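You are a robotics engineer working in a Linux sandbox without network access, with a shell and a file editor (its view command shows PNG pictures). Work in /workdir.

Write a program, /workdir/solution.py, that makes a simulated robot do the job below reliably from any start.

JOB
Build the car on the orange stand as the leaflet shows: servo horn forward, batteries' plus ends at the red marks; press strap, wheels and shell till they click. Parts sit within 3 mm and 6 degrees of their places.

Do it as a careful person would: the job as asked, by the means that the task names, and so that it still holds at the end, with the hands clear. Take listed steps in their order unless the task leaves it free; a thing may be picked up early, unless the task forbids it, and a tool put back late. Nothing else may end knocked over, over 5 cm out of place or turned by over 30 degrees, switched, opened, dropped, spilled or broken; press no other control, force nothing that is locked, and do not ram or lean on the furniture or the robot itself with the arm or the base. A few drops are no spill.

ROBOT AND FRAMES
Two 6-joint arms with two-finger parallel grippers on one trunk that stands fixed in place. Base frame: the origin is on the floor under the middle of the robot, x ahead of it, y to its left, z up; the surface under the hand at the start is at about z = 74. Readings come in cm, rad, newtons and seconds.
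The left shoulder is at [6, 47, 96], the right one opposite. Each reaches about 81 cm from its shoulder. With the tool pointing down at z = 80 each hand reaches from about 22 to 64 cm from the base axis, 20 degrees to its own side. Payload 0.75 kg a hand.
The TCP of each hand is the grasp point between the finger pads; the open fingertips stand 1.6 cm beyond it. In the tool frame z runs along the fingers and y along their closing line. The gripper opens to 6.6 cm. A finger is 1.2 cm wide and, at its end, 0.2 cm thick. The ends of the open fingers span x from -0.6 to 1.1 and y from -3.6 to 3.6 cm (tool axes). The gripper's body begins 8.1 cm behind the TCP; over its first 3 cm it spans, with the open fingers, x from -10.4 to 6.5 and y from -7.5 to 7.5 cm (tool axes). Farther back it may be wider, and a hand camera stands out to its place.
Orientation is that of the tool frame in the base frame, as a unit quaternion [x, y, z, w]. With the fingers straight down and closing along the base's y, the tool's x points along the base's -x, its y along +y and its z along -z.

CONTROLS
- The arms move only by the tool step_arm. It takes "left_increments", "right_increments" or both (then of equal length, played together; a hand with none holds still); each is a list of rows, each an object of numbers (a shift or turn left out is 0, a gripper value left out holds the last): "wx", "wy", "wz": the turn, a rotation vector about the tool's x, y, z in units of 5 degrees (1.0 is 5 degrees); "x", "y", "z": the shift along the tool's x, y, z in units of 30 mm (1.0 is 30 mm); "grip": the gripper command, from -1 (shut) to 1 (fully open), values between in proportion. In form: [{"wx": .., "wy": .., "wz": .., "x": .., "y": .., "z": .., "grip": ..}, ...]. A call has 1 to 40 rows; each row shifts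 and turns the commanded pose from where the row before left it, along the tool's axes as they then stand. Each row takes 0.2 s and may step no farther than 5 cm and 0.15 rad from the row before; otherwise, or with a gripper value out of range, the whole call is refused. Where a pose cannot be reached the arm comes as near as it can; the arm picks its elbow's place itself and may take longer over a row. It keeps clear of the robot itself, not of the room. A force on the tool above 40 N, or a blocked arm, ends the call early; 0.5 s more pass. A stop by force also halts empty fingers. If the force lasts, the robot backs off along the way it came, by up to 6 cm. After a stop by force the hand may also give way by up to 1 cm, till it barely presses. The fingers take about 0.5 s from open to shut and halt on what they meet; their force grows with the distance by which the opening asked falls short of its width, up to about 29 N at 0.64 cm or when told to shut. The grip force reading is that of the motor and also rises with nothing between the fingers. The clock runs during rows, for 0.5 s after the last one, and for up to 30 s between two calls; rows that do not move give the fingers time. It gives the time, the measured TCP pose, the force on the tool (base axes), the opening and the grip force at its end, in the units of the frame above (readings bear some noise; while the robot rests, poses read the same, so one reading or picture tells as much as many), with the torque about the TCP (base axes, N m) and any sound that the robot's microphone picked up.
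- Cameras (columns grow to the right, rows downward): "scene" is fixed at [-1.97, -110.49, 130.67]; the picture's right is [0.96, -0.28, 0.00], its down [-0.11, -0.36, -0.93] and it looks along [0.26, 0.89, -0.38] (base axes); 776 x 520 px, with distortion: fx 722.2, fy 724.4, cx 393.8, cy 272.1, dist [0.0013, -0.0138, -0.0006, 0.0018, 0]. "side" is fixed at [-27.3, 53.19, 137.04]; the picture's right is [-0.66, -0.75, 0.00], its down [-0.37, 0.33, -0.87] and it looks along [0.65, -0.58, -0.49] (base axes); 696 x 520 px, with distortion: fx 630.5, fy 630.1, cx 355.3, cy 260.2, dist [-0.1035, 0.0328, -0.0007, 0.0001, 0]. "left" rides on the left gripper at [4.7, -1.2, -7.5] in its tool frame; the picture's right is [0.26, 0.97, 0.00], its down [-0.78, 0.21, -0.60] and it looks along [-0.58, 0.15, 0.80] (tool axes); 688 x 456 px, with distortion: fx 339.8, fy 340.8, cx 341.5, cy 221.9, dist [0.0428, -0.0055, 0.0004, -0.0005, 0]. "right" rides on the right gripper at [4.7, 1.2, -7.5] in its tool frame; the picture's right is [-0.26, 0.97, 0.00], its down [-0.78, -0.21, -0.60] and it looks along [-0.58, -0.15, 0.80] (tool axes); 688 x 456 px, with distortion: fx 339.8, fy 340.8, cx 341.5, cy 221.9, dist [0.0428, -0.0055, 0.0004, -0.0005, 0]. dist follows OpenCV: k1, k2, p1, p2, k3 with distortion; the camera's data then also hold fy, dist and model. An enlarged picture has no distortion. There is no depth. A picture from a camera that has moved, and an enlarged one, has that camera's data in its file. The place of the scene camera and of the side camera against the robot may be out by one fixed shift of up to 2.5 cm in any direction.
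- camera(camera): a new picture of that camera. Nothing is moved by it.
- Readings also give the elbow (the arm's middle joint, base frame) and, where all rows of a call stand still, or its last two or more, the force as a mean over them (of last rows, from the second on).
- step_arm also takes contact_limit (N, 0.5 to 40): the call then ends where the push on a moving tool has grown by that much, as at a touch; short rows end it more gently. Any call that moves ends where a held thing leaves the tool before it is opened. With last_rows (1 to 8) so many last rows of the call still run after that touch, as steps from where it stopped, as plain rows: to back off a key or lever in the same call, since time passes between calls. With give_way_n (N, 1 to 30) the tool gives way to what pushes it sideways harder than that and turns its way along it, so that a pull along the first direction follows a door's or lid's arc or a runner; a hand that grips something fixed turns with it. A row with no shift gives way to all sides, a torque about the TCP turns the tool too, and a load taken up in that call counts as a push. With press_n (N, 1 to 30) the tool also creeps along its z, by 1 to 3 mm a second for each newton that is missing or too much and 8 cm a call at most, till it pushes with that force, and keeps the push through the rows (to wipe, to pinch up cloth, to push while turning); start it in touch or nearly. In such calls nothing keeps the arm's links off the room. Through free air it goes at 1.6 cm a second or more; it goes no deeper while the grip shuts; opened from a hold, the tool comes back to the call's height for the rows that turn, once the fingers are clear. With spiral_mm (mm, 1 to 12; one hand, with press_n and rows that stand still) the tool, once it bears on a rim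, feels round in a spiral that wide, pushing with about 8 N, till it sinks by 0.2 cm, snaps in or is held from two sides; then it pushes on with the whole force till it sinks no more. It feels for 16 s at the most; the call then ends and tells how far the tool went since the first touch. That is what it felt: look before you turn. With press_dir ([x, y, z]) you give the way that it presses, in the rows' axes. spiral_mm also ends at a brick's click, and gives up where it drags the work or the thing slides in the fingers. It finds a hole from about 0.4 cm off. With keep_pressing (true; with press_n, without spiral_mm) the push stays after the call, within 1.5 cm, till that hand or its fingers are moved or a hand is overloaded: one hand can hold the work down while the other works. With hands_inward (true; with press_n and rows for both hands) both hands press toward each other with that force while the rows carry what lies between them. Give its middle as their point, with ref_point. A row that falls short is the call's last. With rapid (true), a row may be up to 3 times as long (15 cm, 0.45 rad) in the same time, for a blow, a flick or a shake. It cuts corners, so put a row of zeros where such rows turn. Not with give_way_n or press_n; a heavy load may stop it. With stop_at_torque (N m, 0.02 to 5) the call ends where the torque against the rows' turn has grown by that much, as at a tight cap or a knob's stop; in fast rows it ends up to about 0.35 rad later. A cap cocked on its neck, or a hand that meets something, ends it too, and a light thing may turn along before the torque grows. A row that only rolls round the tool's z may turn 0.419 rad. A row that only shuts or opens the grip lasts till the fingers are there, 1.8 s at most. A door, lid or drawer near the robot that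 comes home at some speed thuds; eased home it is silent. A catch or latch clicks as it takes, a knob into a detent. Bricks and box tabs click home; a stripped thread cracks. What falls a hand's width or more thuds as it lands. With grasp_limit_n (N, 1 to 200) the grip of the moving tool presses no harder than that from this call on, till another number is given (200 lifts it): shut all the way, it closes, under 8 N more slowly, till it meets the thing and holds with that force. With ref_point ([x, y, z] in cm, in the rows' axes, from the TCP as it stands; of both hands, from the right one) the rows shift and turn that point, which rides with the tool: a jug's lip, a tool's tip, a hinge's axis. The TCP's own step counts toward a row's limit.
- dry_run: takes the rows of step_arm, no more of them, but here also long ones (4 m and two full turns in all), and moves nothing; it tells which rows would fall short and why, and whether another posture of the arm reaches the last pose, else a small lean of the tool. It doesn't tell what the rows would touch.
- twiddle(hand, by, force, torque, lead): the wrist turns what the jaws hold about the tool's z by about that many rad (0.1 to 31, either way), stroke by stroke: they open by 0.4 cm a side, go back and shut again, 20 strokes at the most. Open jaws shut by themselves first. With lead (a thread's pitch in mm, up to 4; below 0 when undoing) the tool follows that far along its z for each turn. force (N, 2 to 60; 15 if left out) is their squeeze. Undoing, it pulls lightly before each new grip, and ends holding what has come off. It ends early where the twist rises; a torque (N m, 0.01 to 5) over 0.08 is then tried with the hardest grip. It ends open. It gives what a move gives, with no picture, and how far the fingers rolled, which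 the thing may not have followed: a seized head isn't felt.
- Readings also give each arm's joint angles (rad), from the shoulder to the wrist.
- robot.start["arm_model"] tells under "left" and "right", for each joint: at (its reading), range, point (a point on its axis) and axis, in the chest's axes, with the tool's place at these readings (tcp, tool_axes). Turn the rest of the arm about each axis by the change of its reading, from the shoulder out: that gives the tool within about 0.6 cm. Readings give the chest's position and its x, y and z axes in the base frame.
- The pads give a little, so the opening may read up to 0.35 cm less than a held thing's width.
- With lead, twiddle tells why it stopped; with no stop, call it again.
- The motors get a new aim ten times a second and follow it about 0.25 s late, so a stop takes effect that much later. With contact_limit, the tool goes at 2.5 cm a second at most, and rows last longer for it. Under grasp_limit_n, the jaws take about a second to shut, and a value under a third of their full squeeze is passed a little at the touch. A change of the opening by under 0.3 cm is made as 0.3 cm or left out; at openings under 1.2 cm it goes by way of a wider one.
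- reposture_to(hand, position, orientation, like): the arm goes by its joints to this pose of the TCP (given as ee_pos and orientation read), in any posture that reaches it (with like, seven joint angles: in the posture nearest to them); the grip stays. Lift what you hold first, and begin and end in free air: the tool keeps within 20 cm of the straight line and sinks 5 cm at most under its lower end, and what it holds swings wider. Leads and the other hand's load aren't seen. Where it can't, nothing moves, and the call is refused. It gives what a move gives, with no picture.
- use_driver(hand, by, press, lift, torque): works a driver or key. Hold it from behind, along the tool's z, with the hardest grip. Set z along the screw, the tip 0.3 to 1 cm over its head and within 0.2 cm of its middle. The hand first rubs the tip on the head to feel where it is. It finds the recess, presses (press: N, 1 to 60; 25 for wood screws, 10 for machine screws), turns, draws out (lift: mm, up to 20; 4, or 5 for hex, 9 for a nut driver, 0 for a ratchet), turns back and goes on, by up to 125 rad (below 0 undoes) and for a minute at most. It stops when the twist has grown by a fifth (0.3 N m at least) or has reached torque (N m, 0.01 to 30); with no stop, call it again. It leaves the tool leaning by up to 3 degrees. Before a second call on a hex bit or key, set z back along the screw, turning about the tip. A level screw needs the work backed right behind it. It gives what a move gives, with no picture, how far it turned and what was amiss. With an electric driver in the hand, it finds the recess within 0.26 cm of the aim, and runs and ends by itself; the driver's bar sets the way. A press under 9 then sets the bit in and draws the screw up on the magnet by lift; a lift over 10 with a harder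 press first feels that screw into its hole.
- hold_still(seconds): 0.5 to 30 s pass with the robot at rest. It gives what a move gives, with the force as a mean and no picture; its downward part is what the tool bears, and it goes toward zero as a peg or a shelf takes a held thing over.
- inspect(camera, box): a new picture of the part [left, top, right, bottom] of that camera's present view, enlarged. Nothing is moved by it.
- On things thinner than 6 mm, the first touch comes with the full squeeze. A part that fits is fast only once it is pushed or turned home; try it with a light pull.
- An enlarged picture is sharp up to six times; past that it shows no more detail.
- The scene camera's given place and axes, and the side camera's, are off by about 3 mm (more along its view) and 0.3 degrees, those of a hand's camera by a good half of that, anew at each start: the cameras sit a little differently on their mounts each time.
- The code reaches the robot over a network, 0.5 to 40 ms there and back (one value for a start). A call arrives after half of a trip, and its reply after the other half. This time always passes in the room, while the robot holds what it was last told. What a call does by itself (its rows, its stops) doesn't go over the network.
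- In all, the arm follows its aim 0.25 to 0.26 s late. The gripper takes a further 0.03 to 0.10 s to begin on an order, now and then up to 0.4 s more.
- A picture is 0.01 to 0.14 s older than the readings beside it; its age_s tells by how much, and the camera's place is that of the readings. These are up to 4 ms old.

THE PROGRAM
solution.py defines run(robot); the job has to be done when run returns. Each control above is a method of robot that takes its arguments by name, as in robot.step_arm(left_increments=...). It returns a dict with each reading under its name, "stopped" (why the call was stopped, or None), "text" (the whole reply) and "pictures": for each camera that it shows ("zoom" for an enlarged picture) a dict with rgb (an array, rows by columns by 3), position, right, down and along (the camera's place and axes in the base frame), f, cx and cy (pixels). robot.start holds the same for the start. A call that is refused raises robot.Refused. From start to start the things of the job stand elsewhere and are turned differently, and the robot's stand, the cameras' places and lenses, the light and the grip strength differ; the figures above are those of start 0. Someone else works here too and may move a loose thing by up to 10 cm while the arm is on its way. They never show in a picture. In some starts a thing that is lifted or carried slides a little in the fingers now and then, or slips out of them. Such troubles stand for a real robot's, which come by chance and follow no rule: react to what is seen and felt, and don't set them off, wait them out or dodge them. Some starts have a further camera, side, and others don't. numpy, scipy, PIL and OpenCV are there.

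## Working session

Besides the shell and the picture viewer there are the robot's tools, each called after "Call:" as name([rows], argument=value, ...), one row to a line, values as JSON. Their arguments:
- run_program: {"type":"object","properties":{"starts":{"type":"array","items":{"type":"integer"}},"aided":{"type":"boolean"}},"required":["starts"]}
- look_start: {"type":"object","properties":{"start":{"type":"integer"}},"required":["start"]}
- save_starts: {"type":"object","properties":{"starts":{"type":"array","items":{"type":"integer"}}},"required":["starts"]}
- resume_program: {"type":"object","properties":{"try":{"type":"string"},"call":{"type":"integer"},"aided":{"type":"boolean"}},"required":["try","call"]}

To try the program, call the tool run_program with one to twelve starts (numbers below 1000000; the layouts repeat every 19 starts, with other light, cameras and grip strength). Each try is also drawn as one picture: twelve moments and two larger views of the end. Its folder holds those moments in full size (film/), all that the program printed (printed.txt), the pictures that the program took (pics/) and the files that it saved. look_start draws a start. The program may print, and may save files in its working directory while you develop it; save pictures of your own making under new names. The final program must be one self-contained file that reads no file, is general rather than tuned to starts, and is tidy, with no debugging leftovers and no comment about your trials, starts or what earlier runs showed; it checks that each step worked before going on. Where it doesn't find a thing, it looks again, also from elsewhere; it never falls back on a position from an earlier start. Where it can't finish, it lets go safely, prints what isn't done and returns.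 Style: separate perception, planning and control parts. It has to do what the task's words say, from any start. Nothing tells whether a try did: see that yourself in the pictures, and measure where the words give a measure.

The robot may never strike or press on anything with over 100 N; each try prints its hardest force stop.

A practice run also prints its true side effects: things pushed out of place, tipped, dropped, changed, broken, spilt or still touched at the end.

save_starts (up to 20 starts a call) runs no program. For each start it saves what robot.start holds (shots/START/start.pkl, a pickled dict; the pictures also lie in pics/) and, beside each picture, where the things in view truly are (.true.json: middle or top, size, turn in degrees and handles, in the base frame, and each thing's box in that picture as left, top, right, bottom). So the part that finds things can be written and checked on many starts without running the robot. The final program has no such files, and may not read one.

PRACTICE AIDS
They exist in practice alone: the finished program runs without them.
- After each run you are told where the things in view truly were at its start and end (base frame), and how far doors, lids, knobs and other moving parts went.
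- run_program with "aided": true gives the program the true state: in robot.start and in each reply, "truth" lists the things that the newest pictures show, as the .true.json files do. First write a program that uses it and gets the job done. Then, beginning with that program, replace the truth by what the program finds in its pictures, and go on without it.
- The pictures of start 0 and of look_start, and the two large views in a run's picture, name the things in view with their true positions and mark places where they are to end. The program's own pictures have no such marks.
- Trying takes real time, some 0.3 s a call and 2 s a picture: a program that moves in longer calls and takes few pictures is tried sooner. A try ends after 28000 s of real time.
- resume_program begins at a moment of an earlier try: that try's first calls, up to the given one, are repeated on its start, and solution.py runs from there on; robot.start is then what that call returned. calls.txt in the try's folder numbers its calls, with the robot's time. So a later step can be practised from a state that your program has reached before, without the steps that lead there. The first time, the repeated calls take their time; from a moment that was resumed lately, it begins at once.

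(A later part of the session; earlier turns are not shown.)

```bash
cd /workdir; cat src/20_camera.py src/25_fit.py src/27_find.py
```

```text
# ======================================================================================
# Perception: pictures and the mat's grid
# ======================================================================================

class View:
    """A picture with its lens; `frame` is the camera's pose (x right, y down, z ahead)."""

    def __init__(self, picture, frame=None):
        self.rgb = picture["rgb"]
        self.height, self.width = self.rgb.shape[:2]
        self.f = picture["f"]
        self.lens = np.array([[self.f, 0, picture["cx"]],
                              [0, picture.get("fy", self.f), picture["cy"]], [0, 0, 1]])
        self.distortion = np.array(picture.get("dist", np.zeros(5)), float)
        axes = np.array([picture["right"], picture["down"], picture["along"]]).T
        self.stated = pose(picture["position"], Rotation.from_matrix(axes).as_matrix())
        self.frame = self.stated if frame is None else frame
        self.mat, self.hand = MAT_COLOUR, []
        self.maps = {}

    def reframe(self, change):
        self.frame, self.hand = change @ self.frame, [(shape, change @ frame) for shape, frame in self.hand]

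    def rays(self, pixels):
        """Directions in the camera's frame, with z = 1."""
        pixels = np.asarray(pixels, float).reshape(-1, 1, 2)
        flat = cv2.undistortPoints(pixels, self.lens, self.distortion).reshape(-1, 2) if len(pixels) else pixels[:, 0]
        return np.c_[flat, np.ones(len(flat))]

    def pixels(self, local):
        """Where points of the camera's frame show in the picture."""
        depth = np.maximum(local[..., 2], 0.05)
        x, y = np.clip(local[..., 0] / depth, -4, 4), np.clip(local[..., 1] / depth, -4, 4)
        k1, k2, p1, p2, _ = self.distortion
        r2 = np.minimum(x * x + y * y, 2.0)
        radial = 1 + k1 * r2 + k2 * r2 * r2
        u = x * radial + 2 * p1 * x * y + p2 * (r2 + 2 * x * x)
        v = y * radial + p1 * (r2 + 2 * y * y) + 2 * p2 * x * y
        return np.stack([u * self.lens[0, 0] + self.lens[0, 2], v * self.lens[1, 1] + self.lens[1, 2]], -1)

    def project(self, points):
        return self.pixels(carry(inverse(self.frame), points))

    def on_plane(self, pixels, height):
        """World points at the given height that show at these pixels."""
        directions = self.rays(pixels) @ self.frame[:3, :3].T
        origin = self.frame[:3, 3]
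        return origin + directions * ((height - origin[2]) / np.minimum(directions[:, 2:], -1e-3))

    def box_round(self, points):
        """A box of the picture's shape round these points, a sixth of the picture or more."""
        pixels, size = self.project(points), np.array([self.width, self.height])
        low, high = np.clip(pixels.min(0), 0, size), np.clip(pixels.max(0), 0, size)
        half = size * np.clip(((high - low + 12) / size).max(), 1 / 6, 0.9) / 2
        middle = np.clip((low + high) / 2, half, size - half)
        return [int(v) for v in np.r_[middle - half, middle + half]]

    def inside(self, pixels, border=0):
        u, v = pixels[..., 0], pixels[..., 1]
        return (u >= border) & (v >= border) & (u <= self.width - 1 - border) & (v <= self.height - 1 - border)


def line_points(view):
    """Sub-pixel points on the mat's pale lines, and the lines' directions there."""
    image = view.rgb.astype(np.float32)
    red, green, blue = cv2.split(cv2.GaussianBlur(image, (0, 0), 2.0))
    on_mat = (blue > 1.04 * red) & (green > 1.03 * red) & (blue < 2.2 * red) & (green > 45)
    on_mat = cv2.erode(on_mat.astype(np.uint8), np.ones((3, 3), np.uint8)) > 0
    grey = cv2.GaussianBlur(0.6 * image[..., 0] + 0.4 * image[..., 1], (0, 0), 1.3)
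    gy, gx = np.gradient(grey)
    gxy, gxx = np.gradient(gx)
    gyy = np.gradient(gy, axis=0)
    mean, spread = (gxx + gyy) / 2, np.hypot((gxx - gyy) / 2, gxy)
    across, along = mean - spread, mean + spread
    ridge = on_mat & (-across > 0.004 * grey) & (np.abs(along) < -0.4 * across)
    ridge[:4] = ridge[-4:] = ridge[:, :4] = ridge[:, -4:] = False
    rows, columns = np.nonzero(ridge)
    angle = 0.5 * np.arctan2(-2 * gxy[ridge], gyy[ridge] - gxx[ridge])
    normal = np.c_[np.cos(angle), np.sin(angle)]
    offset = normal * (-(gx[ridge] * normal[:, 0] + gy[ridge] * normal[:, 1]) / across[ridge])[:, None]
    centred = (np.abs(offset) <= 0.55).all(1)
    points, normal = (np.c_[columns, rows] + offset)[centred], normal[centred]
    flanks = [sample(grey, points + side * 5 * normal) for side in (-1, 1)]
    even = np.abs(flanks[0] - flanks[1]) < 0.1 * flanks[0]
    return points[even], np.c_[-normal[:, 1], normal[:, 0]][even]


def sample(image, pixels):
    """Bilinear values of an image at an array of pixels of any shape."""
    flat = np.asarray(pixels, np.float32).reshape(-1, 2)
    if not len(flat):
        return np.zeros(np.shape(pixels)[:-1] + image.shape[2:], np.float32)
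    padded = np.resize(flat, (-(-len(flat) // 256), 256, 2))
    values = cv2.remap(image, padded, None, cv2.INTER_LINEAR, borderMode=cv2.BORDER_REPLICATE)
    return values.reshape(-1, *image.shape[2:])[:len(flat)].reshape(np.shape(pixels)[:-1] + image.shape[2:])


def line_pieces(view, points, rays):
    """Straight runs of line points: the normal of each one's plane through the camera, and its size."""
    marks = np.zeros((view.height, view.width), np.uint8)
    cells = np.round(points).astype(int)
    marks[cells[:, 1], cells[:, 0]] = 1
    labels = cv2.connectedComponents(marks)[1][cells[:, 1], cells[:, 0]]
    normals, sizes = [], []
    for label in np.nonzero(np.bincount(labels) >= 8)[0]:
        members = unit(rays[labels == label])
        values, vectors = np.linalg.eigh(members.T @ members)
        if math.sqrt(max(values[0], 0) / len(members)) * view.f < 0.5:
            normals.append(vectors[:, 0])
            sizes.append(len(members))
    return np.reshape(normals, (-1, 3)), np.array(sizes, float)


def square_to_grid(normals, sizes, rotation):
    """Turns the camera until the straight runs lie along the world's x and y."""
    for reach in (0.16, 0.12, 0.08, 0.05, 0.03, 0.02, 0.02):
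        world = normals @ rotation.T
        axes = np.eye(3)[(np.abs(world[:, 1]) < np.abs(world[:, 0])).astype(int)]
        residuals, jacobian = (world * axes).sum(1), np.cross(world, axes)
        weights = tukey(residuals, reach) * np.minimum(sizes, 40) ** 2
        step = np.linalg.solve(jacobian.T @ (jacobian * weights[:, None]) + 5 * np.eye(3),
                               jacobian.T @ (weights * residuals))
        rotation = turn(-step) @ rotation
    return rotation


def snap_to_grid(view, rays, planes, frame):
    """The camera pose nearest to `frame` that puts the line points on the grid, with its quality."""
    rotation, position = frame[:3, :3], frame[:3, 3].copy()
    world = planes @ rotation.T
    axis = (np.abs(world[:, 0]) < np.abs(world[:, 1])).astype(int)
    directions = unit(rays) @ rotation.T
    usable = (np.abs(world[:, :2]).min(1) < 0.1) & (directions[:, 2] < -0.25)
    if min(np.count_nonzero(usable & (axis == a)) for a in (0, 1)) < 25:
        return frame, 0, np.inf
    rays, axis, directions = rays[usable], axis[usable], directions[usable]
    index = np.arange(len(rays))
    heights = (position[2] - TABLE_Z) + np.arange(-1.5, 1.5, 0.03)
    slopes = directions[index, axis] / -directions[:, 2]
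    phases = np.exp(2j * np.pi * heights[:, None] * slopes / GRID) * directions[:, 2] ** 2
    sums = np.array([phases[:, axis == a].sum(1) for a in (0, 1)])
    best = np.abs(sums).sum(0).argmax()
    position[2] = TABLE_Z + heights[best]
    position[:2] += wrap(-np.angle(sums[:, best]) * GRID / (2 * np.pi) - position[:2], GRID)
    frame = pose(position, rotation)
    for reach in (9, 6, 4, 2.5, 1.5, 1, 1):
        directions = rays @ frame[:3, :3].T
        depth = (frame[2, 3] - TABLE_Z) / np.maximum(-directions[:, 2], 1e-3)
        spans = directions * depth[:, None]
        gradient = np.eye(3)[axis]
        gradient[:, 2] = directions[index, axis] / np.maximum(-directions[:, 2], 1e-3)
        scale = view.f / depth / np.linalg.norm((gradient @ frame[:3, :3])[:, :2], axis=1)
        residuals = wrap((frame[:3, 3] + spans)[index, axis], GRID) * scale
        jacobian = np.c_[gradient, np.cross(spans, gradient)] * scale[:, None]
        weights = tukey(residuals, np.minimum(reach, 0.3 * GRID * scale)) * (GRID * scale > 6)
        information = jacobian.T @ (jacobian * weights[:, None]) + 1e-3 * np.eye(6)
        frame = nudged(frame, -np.linalg.solve(information, jacobian.T @ (weights * residuals)))
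    doubt = 1.5 * math.sqrt(np.trace(np.linalg.inv(information)[:3, :3]))
    return frame, int(np.count_nonzero(weights > 0.4)), doubt


def camera_from_grid(view, guess):
    """The camera's true pose as the grid shows it, or None where too little of it is seen."""
    points, tangents = line_points(view)
    if len(points) < 120:
        return None
    rays = view.rays(points)
    planes = unit(np.cross(rays, view.rays(points + tangents)))
    normals, sizes = line_pieces(view, points, rays)
    starts = [guess]
    if len(sizes) > 5:
        starts.append(pose(guess[:3, 3], square_to_grid(normals, sizes, guess[:3, :3])))
    frame, count, doubt = max((snap_to_grid(view, rays, planes, start) for start in starts), key=lambda r: r[1])
    view.grid_quality = count, len(points), doubt  #D
    if count < max(150, 0.3 * len(points)) or doubt > 0.06:
        return None
    frame[:2, 3] = guess[:2, 3] + wrap(frame[:2, 3] - guess[:2, 3], GRID)
    return frame


# ======================================================================================
# Perception: fitting a shape's edges to pictures
# ======================================================================================

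def paint_map(view, paint):
    """A picture that is high where the given paint is; for plain paints, the log brightness."""
    if paint not in view.maps:
        red, green, blue = cv2.split(cv2.GaussianBlur(view.rgb.astype(np.float32), (0, 0), 0.8))
        if paint == "red":
            result = 2.5 * (red - green) / (red + green + 30)
        elif paint == "orange":
            result = 2.0 * (red - blue) / (red + blue + 30)
        elif paint == "yellow":
            result = 2.0 * (0.5 * (red + green) - blue) / (0.5 * (red + green) + blue + 30)
        elif paint == "blue":
            result = 2.5 * (blue - 0.5 * (red + green)) / (blue + 0.5 * (red + green) + 30)
        elif paint in ("white", "paper"):
            result = np.log(np.minimum(red, blue) + 12)
        elif paint in ("black", "rack"):
            result = -np.log(np.maximum(red, blue) + 12)
        else:
            result = np.log(0.4 * red + 0.4 * green + 0.2 * blue + 12)
        view.maps[paint] = result
    return view.maps[paint]


class Outline:
    """Points on the edges that a shape shows to a view, each with the picture's edges near it."""

    def __init__(self, view, shape, frame, obstacles, reach, spacing):
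        eye = carry(inverse(frame), view.frame[:3, 3])
        starts, ends, first, second = shape.edges.transpose(1, 0, 2)
        sight = unit(eye - (starts + ends) / 2)
        facing = np.array([(first * sight).sum(1), (second * sight).sum(1)])
        rim = (facing.max(0) > 0) & (facing.min(0) <= 0)
        crease = (facing.min(0) > 0.1) & ((first * second).sum(1) < 0.75)
        lengths = np.linalg.norm(view.project(carry(frame, starts)) - view.project(carry(frame, ends)), axis=1)
        wanted = (rim | crease) & ~(shape.rough_edges & (unit(eye)[2] > 0.35))
        counts = np.diff(np.floor(np.r_[0, np.cumsum(np.minimum(lengths, 1500) * wanted)] / spacing)).astype(int)
        edge = np.repeat(np.arange(len(counts)), counts)
        share = (np.arange(len(edge)) - np.repeat(np.cumsum(counts) - counts, counts) + 0.5) / counts[edge]
        points = starts[edge] + (ends - starts)[edge] * share[:, None]
        seen = view.inside(view.project(carry(frame, points)), reach + 2)
        seen[seen] = ~shape.hides(eye, points[seen])
        seen[seen] = ~hidden(view, carry(frame, points[seen]), obstacles)
        edge, self.points, self.view = edge[seen], points[seen], view
        self.pixels = view.project(carry(frame, self.points))
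        tangents = unit(view.project(carry(frame, self.points + 0.01 * unit(ends - starts)[edge])) - self.pixels)
        self.normals = np.c_[-tangents[:, 1], tangents[:, 0]]
        outward = view.project(carry(frame, self.points + 0.01 * (first + second)[edge])) - self.pixels
        self.normals *= np.where((self.normals * outward).sum(1) < 0, -1, 1)[:, None]
        self.paints = np.where(rim[edge] & ~np.isin(shape.edge_paints[edge], ("brass", "tyre")), shape.edge_paints[edge], "grey")
        self.search(tangents, reach)

    def search(self, tangents, reach):
        """Finds the steps in each point's profile; a painted rim has to step down outwards."""
        steps = np.arange(-reach - 2, reach + 3)
        spots = (self.pixels[:, None, None] + steps[:, None, None] * self.normals[:, None, None]
                 + np.array([-2, 0, 2])[:, None] * tangents[:, None, None])
        slopes = np.zeros((len(spots), len(steps) - 2))
        for paint in set(self.paints):
            chosen = self.paints == paint
            profiles = sample(paint_map(self.view, paint), spots[chosen]).mean(2)
            drop = profiles[:, :-2] - profiles[:, 2:]
            slopes[chosen] = np.abs(drop) if paint == "grey" else np.maximum(drop, 0)
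        before, here, after = slopes[:, :-2], slopes[:, 1:-1], slopes[:, 2:]
        peak = (here > before) & (here >= after) & (here > 0.035)
        self.offsets = steps[2:-2] + np.where(peak, (before - after) / np.minimum(2 * (before + after - 2 * here), -1e-9), 0)
        self.strengths = np.where(peak, here / (here + 0.15), 0) * np.where(self.paints == "grey", 0.6, 1)[:, None]

    def match(self, frame, width):
        """For each point the miss to its best edge in pixels, and the weight of that match."""
        moved = ((self.view.project(carry(frame, self.points)) - self.pixels) * self.normals).sum(1)
        misses = moved[:, None] - self.offsets
        weights = self.strengths * np.exp(-0.5 * (misses / width) ** 2)
        best = np.arange(len(misses)), weights.argmax(1)
        return misses[best], weights[best]

    def jacobian(self, frame):
        camera = self.view.frame
        world = carry(frame, self.points)
        local = carry(inverse(camera), world)
        gradient = np.c_[self.normals, -(self.normals * local[:, :2]).sum(1) / local[:, 2]]
        gradient = (gradient * (self.view.f / local[:, 2:])) @ camera[:3, :3].T
        return np.c_[gradient, np.cross(world - frame[:3, 3], gradient)]


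def stiffness(shifts, turns, axes=None):
    """Information matrix of a pose that is known within these spreads along and about the axes."""
    basis = np.kron(np.eye(2), np.eye(3) if axes is None else axes)
    return basis @ np.diag(1 / np.r_[np.broadcast_to(shifts, 3), np.broadcast_to(turns, 3)] ** 2) @ basis.T


def fit_shape(views, shape, start, prior, obstacles=(), reach=0.25, anchor=None, spacing=6):
    """Refines a shape's pose. Returns it with the share of its outline that lies on edges, and with how crisply
    it does, where short sides count almost as much as long ones."""
    frame, anchor = start, start if anchor is None else anchor
    while True:
        scales = [v.f / np.linalg.norm(v.frame[:3, 3] - frame[:3, 3]) for v in views]
        reaches = [int(np.clip(reach * scale, 3, 40)) for scale in scales]
        outlines = [Outline(v, shape, frame, obstacles, r, spacing) for v, r in zip(views, reaches)]
        if sum(len(o.points) for o in outlines) < 12:
            return frame, 0.0, 0.0
        for share in (0.6, 0.45, 0.35, 0.28):
            information, pull = prior.copy(), prior @ difference(frame, anchor)
            for outline, pixels in zip(outlines, reaches):
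                misses, weights = outline.match(frame, pixels * share)
                jacobian = outline.jacobian(frame)
                weights = weights / (2 * pixels * share) ** 2
                information += jacobian.T @ (jacobian * weights[:, None])
                pull += jacobian.T @ (weights * misses)
            frame = nudged(frame, -np.linalg.solve(information, pull))
        if max(reaches) <= 5:
            break
        reach *= 0.55
    weights = np.concatenate([o.match(frame, 1.2 + 0.008 * scale)[1] for o, scale in zip(outlines, scales)])
    rarity = np.concatenate([np.exp(6 * (o.normals @ o.normals.T - 1)).sum(1) ** -0.8 for o in outlines])
    return frame, np.minimum(weights / 0.25, 1).mean(), np.average(np.minimum(weights / 0.5, 1), weights=rarity)


# ======================================================================================
# Perception: finding things by their colours
# ======================================================================================

def mat_colour(view):
    image = cv2.GaussianBlur(view.rgb, (0, 0), 1.0)[::3, ::3].astype(np.float32)
    red, green, blue = cv2.split(image)
    on_mat = (blue > 1.12 * red) & (green > 1.06 * red) & (blue < 1.7 * red) & (green > 60)
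    return np.median(image[on_mat], axis=0) if on_mat.mean() > 0.02 else MAT_COLOUR


def band(values, *limits):
    """Rises from 0 to 1 between the first two limits, and falls again between any further two."""
    return np.interp(values, limits, (0, 1, 1, 0)[:len(limits)]).astype(np.float32)


def likeness(rgb, mat):
    """For each paint, how much each pixel looks like it, with the mat as the standard of colour."""
    image = rgb.astype(np.float32) * (MAT_COLOUR / mat / MAT_COLOUR[2]) + 0.02
    hue, depth, light = cv2.split(cv2.cvtColor(image, cv2.COLOR_RGB2HSV))
    hue, blueness = wrap(hue - 120, 360) + 120, band(1 - image[..., 1] / image[..., 2], 0.125, 0.175)
    pale, dim = 1 - band(depth, 0.13, 0.21), 1 - band(depth, 0.3, 0.5)
    return {
        "red": band(hue, -30, -18, 11, 18) * band(depth, 0.3, 0.45) * band(light, 0.2, 0.3),
        "orange": band(hue, 3, 10, 26, 32) * band(depth, 0.45, 0.58) * band(light, 0.15, 0.25),
        "yellow": band(hue, 34, 41, 60, 70) * band(depth, 0.42, 0.55) * band(light, 0.35, 0.5),
        "brass": band(hue, 20, 30, 60, 75) * band(depth, 0.12, 0.25),
        "blue": band(hue, 195, 203, 235, 250) * blueness * band(depth, 0.2, 0.28) * band(light, 0.22, 0.32),
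        "white": pale * band(light, 0.6, 0.9),
        "paper": (1 - band(depth, 0.2, 0.3)) * (1 - band(hue, 100, 180)) * band(light, 0.5, 0.7),
        "grey": np.maximum(pale, dim * (1 - band(light, 0.5, 0.7))) * band(light, 0.15, 0.3),
        "tyre": dim * (1 - band(light, 0.7, 0.95)),
        "rack": dim * (1 - band(light, 0.52, 0.68)),
        "black": (1 - band(light, 0.28, 0.5)) * (1 - band(depth, 0.5, 0.7)),
        "mat": band(hue, 165, 185, 225, 240) * band(depth, 0.08, 0.15, 0.4, 0.5) * band(light, 0.4, 0.55) * (1 - blueness)}


def colours(view):
    if "colours" not in view.maps:
        view.maps["colours"] = likeness(cv2.GaussianBlur(view.rgb, (0, 0), 0.7), view.mat)
    return view.maps["colours"]


def hidden(view, points, obstacles, margin=0.0):
    covered = np.zeros(len(points), bool)
    for shape, frame in [*view.hand, *obstacles]:
        local = inverse(frame)
        eye = carry(local, view.frame[:3, 3])
        targets = eye + shape.span * (carry(local, points) - eye)
        near = np.nonzero(shape.bounds.hides(eye, targets, -0.7) & ~covered)[0]
        covered[near] = shape.hides(eye, targets[near], min(shape.slack, -margin) if margin else shape.slack)
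    return covered


def blobs(view, paint, height, areas, obstacles, flat=()):
    """Middles of the patches of a paint whose area at that height is within the range, largest first.
    What obstacles hide is left out, and so is what shows against the `flat` things."""
    rows, columns = np.nonzero(colours(view)[paint][::2, ::2] > 0.5)
    if not len(rows):
        return []
    points = view.on_plane(2.0 * np.c_[columns, rows], height)
    usable = (points[:, :2] > REACHABLE[0]).all(1) & (points[:, :2] < REACHABLE[1]).all(1)
    usable[usable] = ~hidden(view, points[usable], obstacles, 0.25)
    usable[usable] = ~hidden(view, view.on_plane(2.0 * np.c_[columns, rows][usable], TABLE_Z), flat, 0.25)
    rows, columns, points = rows[usable], columns[usable], points[usable]
    marks = np.zeros((view.height // 2 + 1, view.width // 2 + 1), np.uint8)
    marks[rows, columns] = 1
    labels = cv2.connectedComponents(cv2.dilate(marks, np.ones((3, 3), np.uint8)))[1][rows, columns]
    sizes = (2 * carry(inverse(view.frame), points)[:, 2] / view.f) ** 2
    found = [(sizes[labels == label].sum(), points[labels == label].mean(0)) for label in np.unique(labels)]
    return [middle for area, middle in sorted(found, key=lambda pair: -pair[0]) if areas[0] < area < areas[1]]


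class Patch:
    """The part of a view round a place, against which paintings of a shape are matched."""
    RADIUS = 26

    def __init__(self, view, shape, middle, slide, obstacles):
        self.view, self.shape = view, shape
        depth = carry(inverse(view.frame), middle)[2]
        slant = np.linalg.norm(middle - view.frame[:3, 3]) / depth
        self.scale = self.RADIUS * depth / (shape.radius * view.f * slant)
        self.slide = int(slide * self.RADIUS / shape.radius) + 1
        self.size = 2 * (self.RADIUS + 4)
        span = self.size + 2 * self.slide
        self.corner = view.project(middle) - span / 2 / self.scale
        pixels = self.corner + np.stack(np.meshgrid(np.arange(span), np.arange(span)), -1) / self.scale
        flat = pixels.reshape(-1, 2)
        self.seen = (view.inside(flat) & ~hidden(view, view.on_plane(flat, middle[2]), obstacles)).reshape(span, span)
        smooth = cv2.GaussianBlur(view.rgb, (0, 0), max(0.5, 0.4 / self.scale))
        self.likeness = likeness(sample(smooth, pixels), view.mat)
        self.evidence = {paint: ((self.likeness[paint] - 0.3 - 0.5 * self.likeness["mat"]) / 0.7 * self.seen).astype(np.float32)
                         for paint in shape.paints}

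    def painting(self, frame):
        """For each pixel the number of the paint that the shape shows there, or -1."""
        canvas = np.full((self.size, self.size), -1, np.int16)
        offsets = self.view.project(carry(frame, self.shape.corners)) - self.view.project(carry(frame, self.shape.middle))
        pixels = np.round((offsets * self.scale + self.size / 2) * 16).astype(np.int32)
        middles = carry(frame, self.shape.middles)
        for k in np.argsort(middles[:, 2] - 0.1 * np.linalg.norm(middles - self.view.frame[:3, 3], axis=1)):
            outline = cv2.convexHull(pixels[self.shape.first_corner[k]:self.shape.first_corner[k + 1]])
            cv2.fillConvexPoly(canvas, outline, self.shape.paints.index(self.shape.solids[k].paint), shift=4)
        return canvas

    def match(self, frame):
        """The pose slid sideways to where the colours agree best, and the evidence for it."""
        canvas = self.painting(frame)
        scores = sum(cv2.matchTemplate(self.evidence[paint], (canvas == k).astype(np.float32), cv2.TM_CCORR)
                     for k, paint in enumerate(self.shape.paints))
        _, score, _, place = cv2.minMaxLoc(scores)
        middle = carry(frame, self.shape.middle)
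        pixel = self.corner + (np.array(place) + self.size / 2) / self.scale
        return shifted(frame, self.view.on_plane(pixel, middle[2])[0] - middle), score

    def agreement(self, frame):
        """How well the visible part of the shape has its colours (1 at best), and how much of it is visible."""
        canvas, inner = self.painting(frame), np.s_[self.slide:-self.slide, self.slide:-self.slide]
        visible = np.count_nonzero(self.seen[inner] & (canvas >= 0))
        score = sum(self.evidence[paint][inner][canvas == k].sum() for k, paint in enumerate(self.shape.paints))
        return score / max(visible, 1), visible / max(np.count_nonzero(canvas >= 0), 1)


class Sighting:
    """A fitted pose with the share of its outline on edges, the agreement of its colours, and the share in view."""

    def __init__(self, views, shape, start, prior, obstacles, reach):
        self.frame, self.edges, self.crispness = fit_shape(views, shape, start, prior, obstacles, reach)
        patches = [Patch(view, shape, carry(self.frame, shape.middle), 0, obstacles) for view in views]
        self.colours, self.visible = max((patch.agreement(self.frame) for patch in patches), key=lambda pair: pair[1])
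        self.merit = self.edges + self.colours

    def beats(self, edges, colours, visible):
        return self.edges > edges and self.colours > colours and self.visible > visible

    def __str__(self): return "%s yaw %d up %.2f  %.2f %.2f %.2f" % (self.frame[:3, 3], yaw_of(self.frame) / DEG, self.frame[2, 2], self.edges, self.colours, self.visible)  #D


ON_TABLE = stiffness((1, 1, 0.01), (0.2 * DEG, 0.2 * DEG, 20 * DEG))
PROPPED = stiffness((0.1, 0.1, 0.03), 1.5 * DEG)


def recognise(views, shape, spot, rests, obstacles, prior=ON_TABLE, finalists=3):
    """The best sighting of a shape that lies near a spot in one of these ways, turned anyhow."""
    frames = [flat_pose(*spot, yaw) @ rest for rest in rests for yaw in np.arange(0, 360, 12) * DEG]
    frames = [shifted(frame, (spot - carry(frame, shape.middle)) * (1, 1, 0)) for frame in frames]
    middle = np.mean([carry(frame, shape.middle) for frame in frames], axis=0)
    patch = Patch(views[-1], shape, middle, 0.2 + 0.9 * shape.radius, obstacles)
    chosen = []
    for frame, _ in sorted((patch.match(patch.match(frame)[0]) for frame in frames), key=lambda pair: -pair[1]):
        if len(chosen) < finalists and all(np.linalg.norm(difference(frame, other)[3:]) > 30 * DEG for other in chosen):
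            turned = (patch.match(nudged(frame, np.r_[0, 0, 0, 0, 0, yaw * DEG])) for yaw in (0, -3, 3, -6, 6))
            chosen.append(max(turned, key=lambda pair: pair[1])[0])
    sightings = [Sighting(views, shape, frame, prior, obstacles, 0.2 + 0.08 * shape.radius) for frame in chosen]
    sightings += [Sighting(views, shape, seen.frame, prior, obstacles, 0.2) for seen in sorted(sightings, key=lambda seen: -seen.merit)[:2]]
    return max(sightings, key=lambda seen: seen.merit)


def recognise_askew(views, kind, spot, obstacles):
    """Sightings from two sides of a part that lies near a spot in any attitude."""
    shape, eyes = kind.shape, np.array([view.frame[:3, 3] for view in views])
    patches = [Patch(view, shape, spot, 1.5 + 0.6 * shape.radius, obstacles) for view in views]

    def match(frame):
        slid, scores = zip(*(patch.match(frame) for patch in patches))
        sights = unit([carry(other, shape.middle) for other in slid] - eyes)
        across = np.eye(3) - sights[:, :, None] * sights[:, None]
        middle = np.linalg.solve(across.sum(0), np.einsum("kij,kj->i", across, eyes))
        miss = np.linalg.norm(across[0] @ (middle - eyes[0]))
        return shifted(frame, middle - carry(frame, shape.middle)), sum(scores) * tukey(miss, 0.4 * shape.radius)

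    def best(frames):
        return sorted(map(match, frames), key=lambda pair: -pair[1])

    chosen = []
    for frame, _ in best(frame for frame, _ in best(pose(spot - way @ shape.middle, way) for way in kind.attitudes())[:150]):
        if len(chosen) < 10 and all(kind.misfit(frame, other) > 0.5 * shape.radius for other in chosen):
            chosen.append(frame)
    for span in (9 * DEG, 5 * DEG, 3 * DEG):
        chosen = [best(nudged(frame, np.r_[0, 0, 0, span * axis]) for axis in (0 * X, X, Y, Z, -X, -Y, -Z))[0][0] for frame in chosen]
    return [Sighting(views, shape, frame, stiffness(0.5, 10 * DEG), obstacles, 0.2 + 0.06 * shape.radius) for frame in chosen]
```

```bash
cd /workdir; cat src/28_scene.py src/30_kinematics.py
```

```text
# ======================================================================================
# Perception: what is where
# ======================================================================================

def find_fingers(views, opening):
    """The camera's pose from the fingertips, as views of the open fingers show it. Their frames are the stated one."""
    fingers = Shape(finger_solids(opening)[::2])
    knuckles = [(Shape(finger_solids(opening)[1::2], -0.6), np.eye(4))]
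    starts = [pose(shift) for shift in np.vstack([np.zeros(3), 0.3 * np.eye(3), -0.3 * np.eye(3)])]
    fits = [fit_shape(views, fingers, start, stiffness(0.3, 0.4 * DEG), knuckles, 0.35, np.eye(4)) for start in starts]
    frame, score, _ = max(fits, key=lambda fit: fit[1])
    return inverse(frame) @ views[0].frame, score


def find_leaflet(views, stand):
    """The leaflet's pose behind the stand that best parts what looks like paper from what looks like mat."""
    eyes, points, votes = [], [], []
    for view in views:
        rows, columns = np.mgrid[2:view.height:5, 2:view.width:5].reshape(2, -1)
        spots = view.on_plane(np.c_[columns, rows], TABLE_Z)
        local = carry(inverse(stand), spots)
        near = (np.abs(local[:, 0] - 12) < 7) & (np.abs(local[:, 1]) < 34)
        near[near] = ~hidden(view, spots[near], [(STAND, stand)])
        eyes.append(view.frame[:3, 3]), points.append(spots[near])
        votes.append((0.3 + 0.7 * colours(view)["paper"] - 1.3 * colours(view)["mat"])[rows, columns][near])

    def frame(place):
        return stand @ flat_pose(place[0], place[1], -CHASSIS_HEIGHT, place[2] * DEG)

    def score(place):
        local = inverse(frame(place))
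        return sum(vote[LEAFLET.hides(carry(local, eye), carry(local, spots))].sum() for eye, spots, vote in zip(eyes, points, votes))

    place = np.array([11.0, 0, 0])
    for span in (8, 3, 1.5):
        for axis in (1, 0, 2):
            place = max((place + step * np.eye(3)[axis] for step in sorted(np.linspace(-span, span, 13), key=abs)), key=score)
    return frame(place)


def spokes_up_front(views, frame, obstacles, before=None):
    """A wheel's pose turned so that its spokes are on the side where a view shows them; its other face is dark.
    Where no view shows a face, they stay on the side where they were before."""
    turned = frame @ flat_pose(0, 0, 0, math.pi)
    eyes = [carry(inverse(frame), view.frame[:3, 3]) for view in views]
    for view, eye in sorted(zip(views, eyes), key=lambda pair: -abs(unit(pair[1])[1])):
        angles = np.linspace(0, math.pi, 40) * np.sign(eye[2])
        rim = np.c_[np.cos(angles), 0 * angles, np.sin(angles)]
        rings = carry(frame, np.multiply.outer((0.6, 0.7, 0.78, 0.95, 1.05), rim) + 0.48 * np.sign(eye[1]) * Y)
        clear = ~hidden(view, rings.reshape(-1, 3), obstacles).reshape(5, -1).any(0)
        if abs(unit(eye)[1]) > 0.15 and np.count_nonzero(clear) > 9:
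            light = sample(paint_map(view, "grey"), view.project(rings[:, clear]))
            note("   spokes", float(np.percentile(light[:3], 75) - np.median(light[3:])), eye[1], np.count_nonzero(clear))  #D
            return frame if (np.percentile(light[:3], 75) - np.median(light[3:]) > 0.2) == (eye[1] > 0) else turned
    return turned if before is not None and frame[:3, 1] @ before[:3, 1] < 0 else frame


def refit(views, shape, frame, prior, obstacles, steps):
    """A sighting of a shape near a pose, sought from each of these steps. The farther off, the crisper it has to be."""
    def merit(fit):
        step = difference(fit[0], frame)
        return fit[2] - 0.15 * (np.linalg.norm(step[:3]) + min(shape.radius, 2) * np.linalg.norm(step[3:]))

    best = max((fit_shape(views, shape, nudged(frame, step), prior, obstacles, 0.25) for step in steps), key=merit)
    return Sighting(views, shape, best[0], prior, obstacles, 0.05)


def find_held(view, part, tool):
    """Sights a part between the fingers, where it can slide and swivel but not move along their closing line."""
    axes = tool[:3, :3]
    prior = stiffness((0.2, 0.04, 0.12), np.array([1, 3, 1.5]) * DEG, axes)
    steps = [np.r_[axes @ (x, 0, z), swivel * DEG * axes[:, 1]]
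             for x, z, swivel in itertools.product((-0.3, 0, 0.3), (-0.25, 0, 0.25, 0.5), (-10, 0, 10))]
    return max((refit([view], shape, tool @ part.held, prior, [], steps) for shape in part.kind.gripped), key=lambda seen: seen.crispness)


class Part:
    """`propped` tells that it does not simply lie flat, `held` is its pose in the hand, `step` is set once it is seated,
    `views` have shown it since it was last touched, `confirmed` tells that a search has found it in the same place again,
    and `barred` are the tool poses at which it could not be taken."""

    def __init__(self, kind, frame, propped=False, views=()):
        self.kind, self.frame, self.propped, self.views = kind, frame, propped, list(views)
        self.step = self.held = None
        self.confirmed, self.barred = False, []

    @property
    def middle(self):
        return carry(self.frame, self.kind.shape.middle)


class Scene:
    CELL = 0.5

    def __init__(self):
        self.base, self.stand = np.eye(4), None
        self.fixtures = []
        self.racks = []
        self.parts = []
        self.last_seen = {}
        axes = [np.arange(low, high, self.CELL) for low, high in REACHABLE.T]
        self.cells = np.stack(np.meshgrid(*axes, [TABLE_Z], indexing="ij"), -1)[:, :, 0]
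        self.bare = np.zeros(self.cells.shape[:2], bool)

    def shapes(self, *without):
        return [(part.kind.shape, part.frame) for part in self.parts if part not in without]

    def obstacles(self, *without):
        stand = [] if self.stand is None else [(STAND, self.stand)]
        return stand + [(PLINTH, self.base)] + self.fixtures + self.racks + self.shapes(*without)

    def loose(self, kind):
        return [part for part in self.parts if part.kind is kind and part.step is None]

    def forget(self, part):
        self.parts.remove(part)
        self.last_seen[part.kind] = part.middle

    def note_sought(self, part):
        """After a search for a part that did not show from close by. It keeps its place unless it has turned up."""
        for other in self.loose(part.kind):
            other.confirmed |= part.kind.misfit(other.frame, part.frame) < 1.0
        if self.missing(part.kind):
            self.parts.append(part)

    def undone(self):
        return [step for step in STEPS if not any(part.step is step for part in self.parts)]

    def note_seated(self, part):
        """A part that needs no press may have fallen right into a seat."""
        kind = part.kind
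        for step in self.undone():
            if step.kind is kind and not kind.clicks and kind.misfit(part.frame, self.stand @ step.seat) < kind.play:
                part.step, part.frame = step, self.stand @ step.seat

    def missing(self, kind):
        return sum(step.kind is kind for step in STEPS) - sum(part.kind is kind for part in self.parts)

    def has_racks(self, kind):
        shape, count = (WHEEL_RACK, 2) if kind is WHEELS else (BATTERY_RACK, 1)
        return sum(known is shape for known, _ in self.racks) == count

    def on_chassis(self, spot):
        local = carry(inverse(self.stand), spot)
        return abs(local[0]) < 7.5 and abs(local[1]) < 4 and local[2] > -1

    def by_stand(self, spot):
        return (np.abs(carry(inverse(self.stand), spot)[:2]) < (10, 7)).all()

    def floor(self, spot):
        """The point under a spot on which a part would lie."""
        for height, supports in ((0.53, [(STAND, self.stand)]), (0.4, self.racks)):
            if any(shape.depth(carry(inverse(frame), (*spot[:2], TABLE_Z + 0.2))) < 0 for shape, frame in supports):
                return np.r_[spot[:2], TABLE_Z + height]
        return np.r_[spot[:2], TABLE_Z]

    def vacant(self, *without):
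        """The cells where nothing is known to stand."""
        points = self.cells + 0.3 * Z
        return np.all([shape.bounds.depth(carry(inverse(frame), points)) > 0.15 for shape, frame in self.obstacles(*without)], axis=0)

    def in_sight(self, view):
        """The cells where a view would show a small part whole."""
        points = self.cells + 0.8 * Z
        local = carry(inverse(view.frame), points)
        seen = (local[..., 2] > 1) & (np.linalg.norm(local, axis=-1) < 42) & view.inside(view.pixels(local), 10)
        seen[seen] = ~hidden(view, points[seen], [])
        seen = cv2.erode(seen.astype(np.uint8), np.ones((7, 7), np.uint8)) > 0
        seen[seen] = ~hidden(view, points[seen], self.obstacles())
        return seen

    def note_base(self, first, second):
        """The robot's base lies midway between where its two arms make it out to be."""
        self.base = nudged(first, difference(second, first) / 2)

    def note_mat(self, view):
        local = carry(inverse(view.frame), self.cells)
        pixels = view.pixels(local)
        self.bare |= (local[..., 2] > 1) & view.inside(pixels, 4) & (sample(cv2.blur(colours(view)["mat"], (5, 5)), pixels) > 0.4)

    def note_racks(self, view):
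        """Finds racks. A wheel is taken to stand in each cradle, spokes outward, until a close look tells more."""
        cells = blobs(view, "yellow", TABLE_Z + 1, BATTERIES.areas, self.obstacles())
        for kind, shape, areas, least in ((BATTERIES, BATTERY_RACK, (40, 130), 0.25), (WHEELS, WHEEL_RACK, (12, 60), 0.7)):
            spots = blobs(view, "rack", TABLE_Z + 0.4, areas, self.obstacles(), self.racks)
            for spot in spots + ([np.median(cells, axis=0)] if shape is BATTERY_RACK and len(cells) > 2 else []):
                if self.has_racks(kind):
                    break
                seen = recognise([view], shape, np.r_[spot[:2], TABLE_Z], [np.eye(4)], self.obstacles())
                note("   rack", areas, seen)  #D
                if seen.beats(0.85, least, 0.5):
                    outward = seen.frame[:3, 1] @ (seen.frame - self.stand)[:3, 3] > 0
                    frame = seen.frame @ flat_pose(0, 0, 0, 0 if outward else math.pi)
                    self.racks.append((shape, frame))
                    if shape is WHEEL_RACK:
                        self.parts += [Part(WHEELS, frame @ pose((0, y, 1.63)), propped=True) for y in (-2.3, 2.3)]

    def note_stand(self, views):
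        """The stand's pose by one arm's present views, which cancels the error in that camera's place.
        It is sought from several sides, because the two edges of a thin wall are easily mixed up."""
        prior = stiffness((0.15, 0.15, 0.03), np.array([0.05, 0.05, 0.3]) * DEG)
        fits = [fit_shape(views, STAND, shifted(self.stand, 0.22 * way), prior, self.shapes(), 0.15) for way in (0 * X, X, Y, -X, -Y)]
        frame, score, _ = max(fits, key=lambda fit: fit[2] - 0.25 * np.linalg.norm(difference(fit[0], self.stand)[:3]))
        note("  stand", difference(frame, self.stand)[:3], yaw_of(frame) / DEG, score, np.array([fit[2] for fit in fits]))  #D
        if score < 0.5:
            return self.stand
        self.stand = nudged(self.stand, 0.4 * difference(frame, self.stand))
        for part in self.parts:
            if part.step is not None:
                part.frame = self.stand @ part.step.seat
        return frame

    def spots(self, view, kind):
        """Places in a view where a part of this kind may be that is not known yet."""
        height = TABLE_Z + max(0.9, kind.shape.middle[2] + kind.rests[0][2, 3])
        return blobs(view, kind.paint, height, kind.areas, self.obstacles(), self.racks + self.fixtures if kind is WHEELS else [])

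    def spots_on_chassis(self, view, kind):
        """Places on the chassis where a view shows more of a kind's paint than the known things account for."""
        alike = [(shape if shape is kind.shape else shape.painted(kind.paint), frame) for shape, frame in self.obstacles()
                 if shape is kind.shape or kind.paint in shape.paints]
        return [spot for spot in blobs(view, kind.paint, self.stand[2, 3] + 1, kind.areas, [], alike) if self.on_chassis(spot)]

    def sight_lying(self, views, kind, spot, rests, obstacles):
        """A sighting of a part that lies in one of these ways on whatever is under it."""
        floor, finalists = self.floor(spot), 12 if kind is WHEELS else 4 * len(rests) - 1
        seen = recognise(views, kind.shape, floor, rests, obstacles, finalists=finalists)
        under = self.floor(carry(seen.frame, kind.shape.middle))
        return seen if under[2] == floor[2] else recognise(views, kind.shape, under, rests, obstacles, finalists=finalists)

    def identify(self, view, kind, spot, known=None):
        """The part that an enlarged view shows at a spot, or None. `known` is the one that was there before."""
        obstacles, sightings, fallen = self.obstacles(known), [], kind in self.last_seen
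        if known is not None and (known.propped or fallen):
            steps = [np.r_[0.4 * shift, 0, 0, 0] for shift in (0 * X, X, Y, -X, -Y)]
            sightings.append(refit([view], kind.shape, known.frame, PROPPED if known.propped else ON_TABLE, obstacles, steps))
        for rests in (kind.rests[:1], kind.rests[1:]):
            if rests and not self.on_chassis(spot) and (fallen or all(seen.merit < 1.3 for seen in sightings)):
                sightings.append(self.sight_lying([view], kind, spot, rests, obstacles))
        seen = max(sightings, key=lambda seen: seen.merit)
        unmoved = known is not None and np.linalg.norm(carry(seen.frame, kind.shape.middle) - known.middle) < 0.6
        earlier = known.views[:3] if unmoved and fallen else []
        seen = max(sightings, key=lambda seen: seen.merit + sum(
            Sighting([other], kind.shape, seen.frame, PROPPED, obstacles, 0.1).merit for other in earlier))
        note("   see", kind.name, seen)  #D
        KEEP.append(("identify", kind.name, view, seen.frame, spot))  #D
        edges, visible = (0.55, 0.3) if known is not None else (0.78 if fallen else 0.55, 0.55)
        if not seen.beats(edges, 0.1, visible) or seen.merit < 0.88:
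            return None
        frame = spokes_up_front([view], seen.frame, obstacles, known and known.frame) if kind is WHEELS else seen.frame
        return Part(kind, frame, known is not None and known.propped and seen is sightings[0], [view] + earlier)

    def identify_askew(self, views, kind, spot):
        """The part that enlarged views from two sides show near a spot, lying on anything and anyhow; or None."""
        known, points = self.obstacles(), np.vstack([kind.shape.middles, kind.shape.corners])
        covers = known + [(kind.backdrop, part.frame) for part in self.parts if part.kind is kind]
        sightings = [seen for seen in recognise_askew(views, kind, spot, covers)
                     if -0.25 - 0.04 * kind.shape.radius < room(carry(seen.frame, points), 0, known) < 1.0]
        seen = askew = max(sightings, key=lambda seen: seen.merit + seen.crispness, default=None)
        note("   askew", kind.name, seen, LAST.get("truth") and [(t["centre"], t["tilt"], t["yaw"]) for t in LAST["truth"] if kind.name in t["name"].split()[-1]])  #D
        KEEP.extend(("askew", kind.name, view, pose(spot) if seen is None else seen.frame, spot, [(p.kind.name, p.frame) for p in self.parts], self.stand, self.racks) for view in views)  #D
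        if askew is not None and askew.frame[2, 3] < self.stand[2, 3] - 1:
            flat = self.sight_lying(views, kind, carry(askew.frame, kind.shape.middle), kind.rests, covers)
            seen = flat if flat.merit > askew.merit - 0.05 else askew
            note("   askew flat", flat, seen is flat)  #D
        if seen is None or not seen.beats(0.55, 0.1, 0.3) or seen.merit < 0.88:
            return None
        part = Part(kind, spokes_up_front(views, seen.frame, known) if kind is WHEELS else seen.frame, seen is askew, views)
        self.note_seated(part)
        return part

    def find_near(self, views, part):
        """Sights a part that may sit askew near its pose on the chassis."""
        steps = [np.r_[shift, 0, 0, 0] for shift in 0.4 * np.array([0 * Z, Z, Z + X, Z - X, Z + Y, Z - Y, 2 * Z])]
        return refit(views, part.kind.shape, part.frame, stiffness(0.2, 5 * DEG), self.obstacles(part), steps)


# ======================================================================================
# Planning: the arm's geometry, and where it truly is for given readings
# ======================================================================================

def about_y(angle):
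    c, s = math.cos(angle), math.sin(angle)
    return np.array([[c, 0, s], [0, 1, 0], [-s, 0, c]])


def about_z(angle):
    c, s = math.cos(angle), math.sin(angle)
    return np.array([[c, -s, 0], [s, c, 0], [0, 0, 1]])


class Linkage:
    """Waist, shoulder, elbow and a roll-pitch-roll wrist."""
    JOINTS = [0, 1, 3, 4, 5, 6]

    def __init__(self, model, chest):
        points, axes = np.array(model["point"]), np.array(model["axis"])
        upper, fore, hand = points[3] - points[1], points[5] - points[3], model["tcp"] - points[5]
        self.root = chest @ pose(points[1])
        self.lengths = np.linalg.norm([upper, fore, hand], axis=1)
        self.crook = math.atan2(upper @ unit(fore * (1, 1, 0)), upper[2]) - model["at"][1]
        self.signs = np.sign([axes[0] @ Z, 1, 1, axes[4] @ fore, 1, axes[6] @ hand])
        self.limits = np.array(model["range"])[self.JOINTS]

    def tool(self, joints):
        upper, fore, hand = self.lengths
        waist = about_z(joints[0])
        forearm = waist @ about_y(joints[1] + joints[2])
        rotation = forearm @ about_z(joints[3]) @ about_y(joints[4]) @ about_z(joints[5])
        elbow = upper * waist @ about_y(joints[1] + self.crook)[:, 2]
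        return self.root @ pose(elbow + fore * forearm[:, 2] + hand * rotation[:, 2], rotation)

    def joints(self, frame):
        """The joint angles for a tool pose, with the elbow up and the wrist unflipped; None beyond reach."""
        upper, fore, hand = self.lengths
        local = inverse(self.root) @ frame
        wrist = local[:3, 3] - hand * local[:3, 2]
        cosine = (wrist @ wrist - upper ** 2 - fore ** 2) / (2 * upper * fore)
        if abs(cosine) >= 1:
            return None
        bend, waist = math.acos(cosine), math.atan2(wrist[1], wrist[0])
        slope = (math.atan2(math.hypot(wrist[0], wrist[1]), wrist[2])
                 - math.atan2(fore * math.sin(bend), upper + fore * cosine))
        rest = about_y(-slope - bend) @ about_z(-waist) @ local[:3, :3]
        return np.array([waist, slope - self.crook, bend + self.crook, math.atan2(rest[1, 2], rest[0, 2]),
                         math.acos(np.clip(rest[2, 2], -1, 1)), math.atan2(rest[2, 1], -rest[2, 0])])

    def loads(self, joints):
        """How heavily the arm's weight bears on each joint, as a share of the most that it can."""
        upper, fore = math.sin(joints[1] + self.crook), math.sin(joints[1] + joints[2])
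        forearm = about_y(joints[1] + joints[2])
        wrist = forearm @ about_z(joints[3])
        hand = wrist @ about_y(joints[4])[:, 2]
        lever = np.array([-hand[1], hand[0], 0])
        return np.array([0, 0.55 * upper + 0.37 * fore + 0.08 * lever[1], 0.82 * fore + 0.18 * lever[1],
                         lever @ forearm[:, 2], lever @ wrist[:, 1], 0])


class Calibration:
    """Joint zeros, sag, the stand's place and the camera's seat, fitted to what the grid shows."""
    SPREADS = np.r_[[2.5 * DEG] * 6, [0.4 * DEG] * 6, 1.5, 1.5, 0.3, [0.5 * DEG] * 3, [0.2] * 3, [0.2 * DEG] * 3]
    NOISE = np.r_[[0.04] * 3, [0.1 * DEG] * 3]

    def __init__(self, linkage, seat, mount):
        """`seat` is the camera's pose as stated from the read tool, `mount` its pose from the fingertips."""
        self.linkage, self.seat, self.mount = linkage, seat, mount
        self.values = np.zeros(len(self.SPREADS))
        self.covariance = np.diag(self.SPREADS ** 2)
        self.sightings = []
        self.origin = np.zeros(3)

    def ends(self, values):
        root = self.linkage.root
        stand = shifted(root @ nudged(np.eye(4), values[12:18]) @ inverse(root), self.origin)
        return stand, nudged(self.seat, values[18:24])

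    @property
    def base(self):
        """The robot's base frame in the world."""
        return self.ends(self.values)[0]

    def camera(self, joints, values=None):
        values = self.values if values is None else values
        stand, seat = self.ends(values)
        return stand @ self.linkage.tool(joints + values[:6] + values[6:12] * self.linkage.loads(joints)) @ seat

    def tool(self, joints):
        return self.camera(joints) @ inverse(self.mount)

    def joints(self, frame):
        """The joint readings at which the tool truly has this pose; None beyond reach."""
        stand, seat = self.ends(self.values)
        true = self.linkage.joints(inverse(stand) @ frame @ self.mount @ inverse(seat))
        if true is None:
            return None
        joints = true - self.values[:6]
        return joints - self.values[6:12] * self.linkage.loads(joints)

    def motion(self, joints):
        """How the tool moves with each joint."""
        here = self.tool(joints)
        return np.array([difference(self.tool(joints + step), here) for step in 1e-5 * np.eye(6)]).T / 1e-5

    def jacobian(self, joints):
        here = self.camera(joints)
        return np.array([difference(self.camera(joints, self.values + step), here)
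                         for step in 1e-4 * np.eye(len(self.values))]).T / 1e-4

    def expected(self, joints, seen):
        """Where the camera should be, given how it is seen to be turned and how high it is."""
        here, jacobian = self.camera(joints), self.jacobian(joints)
        spread = jacobian @ self.covariance @ jacobian.T + np.diag(self.NOISE ** 2)
        gain = np.linalg.solve(spread[2:, 2:], spread[2:, :2]).T
        return here[:2, 3] + gain @ difference(seen, here)[2:]

    def learn(self, joints, seen):
        """Takes in a camera pose. The newest one counts most, so the model is truest where the arm is."""
        for _ in range(1 if len(self.sightings) > 3 else 3):
            jacobian = self.jacobian(joints)
            newest = jacobian / self.NOISE[:, None], (difference(seen, self.camera(joints)) + jacobian @ self.values) / self.NOISE
            rows = np.vstack([np.diag(1 / self.SPREADS), 4 * newest[0]] + [s[0] for s in self.sightings])
            sides = np.concatenate([0 * self.SPREADS, 4 * newest[1]] + [s[1] for s in self.sightings])
            self.covariance = np.linalg.inv(rows.T @ rows)
            self.values = self.covariance @ rows.T @ sides
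        self.sightings.append(newest)
```

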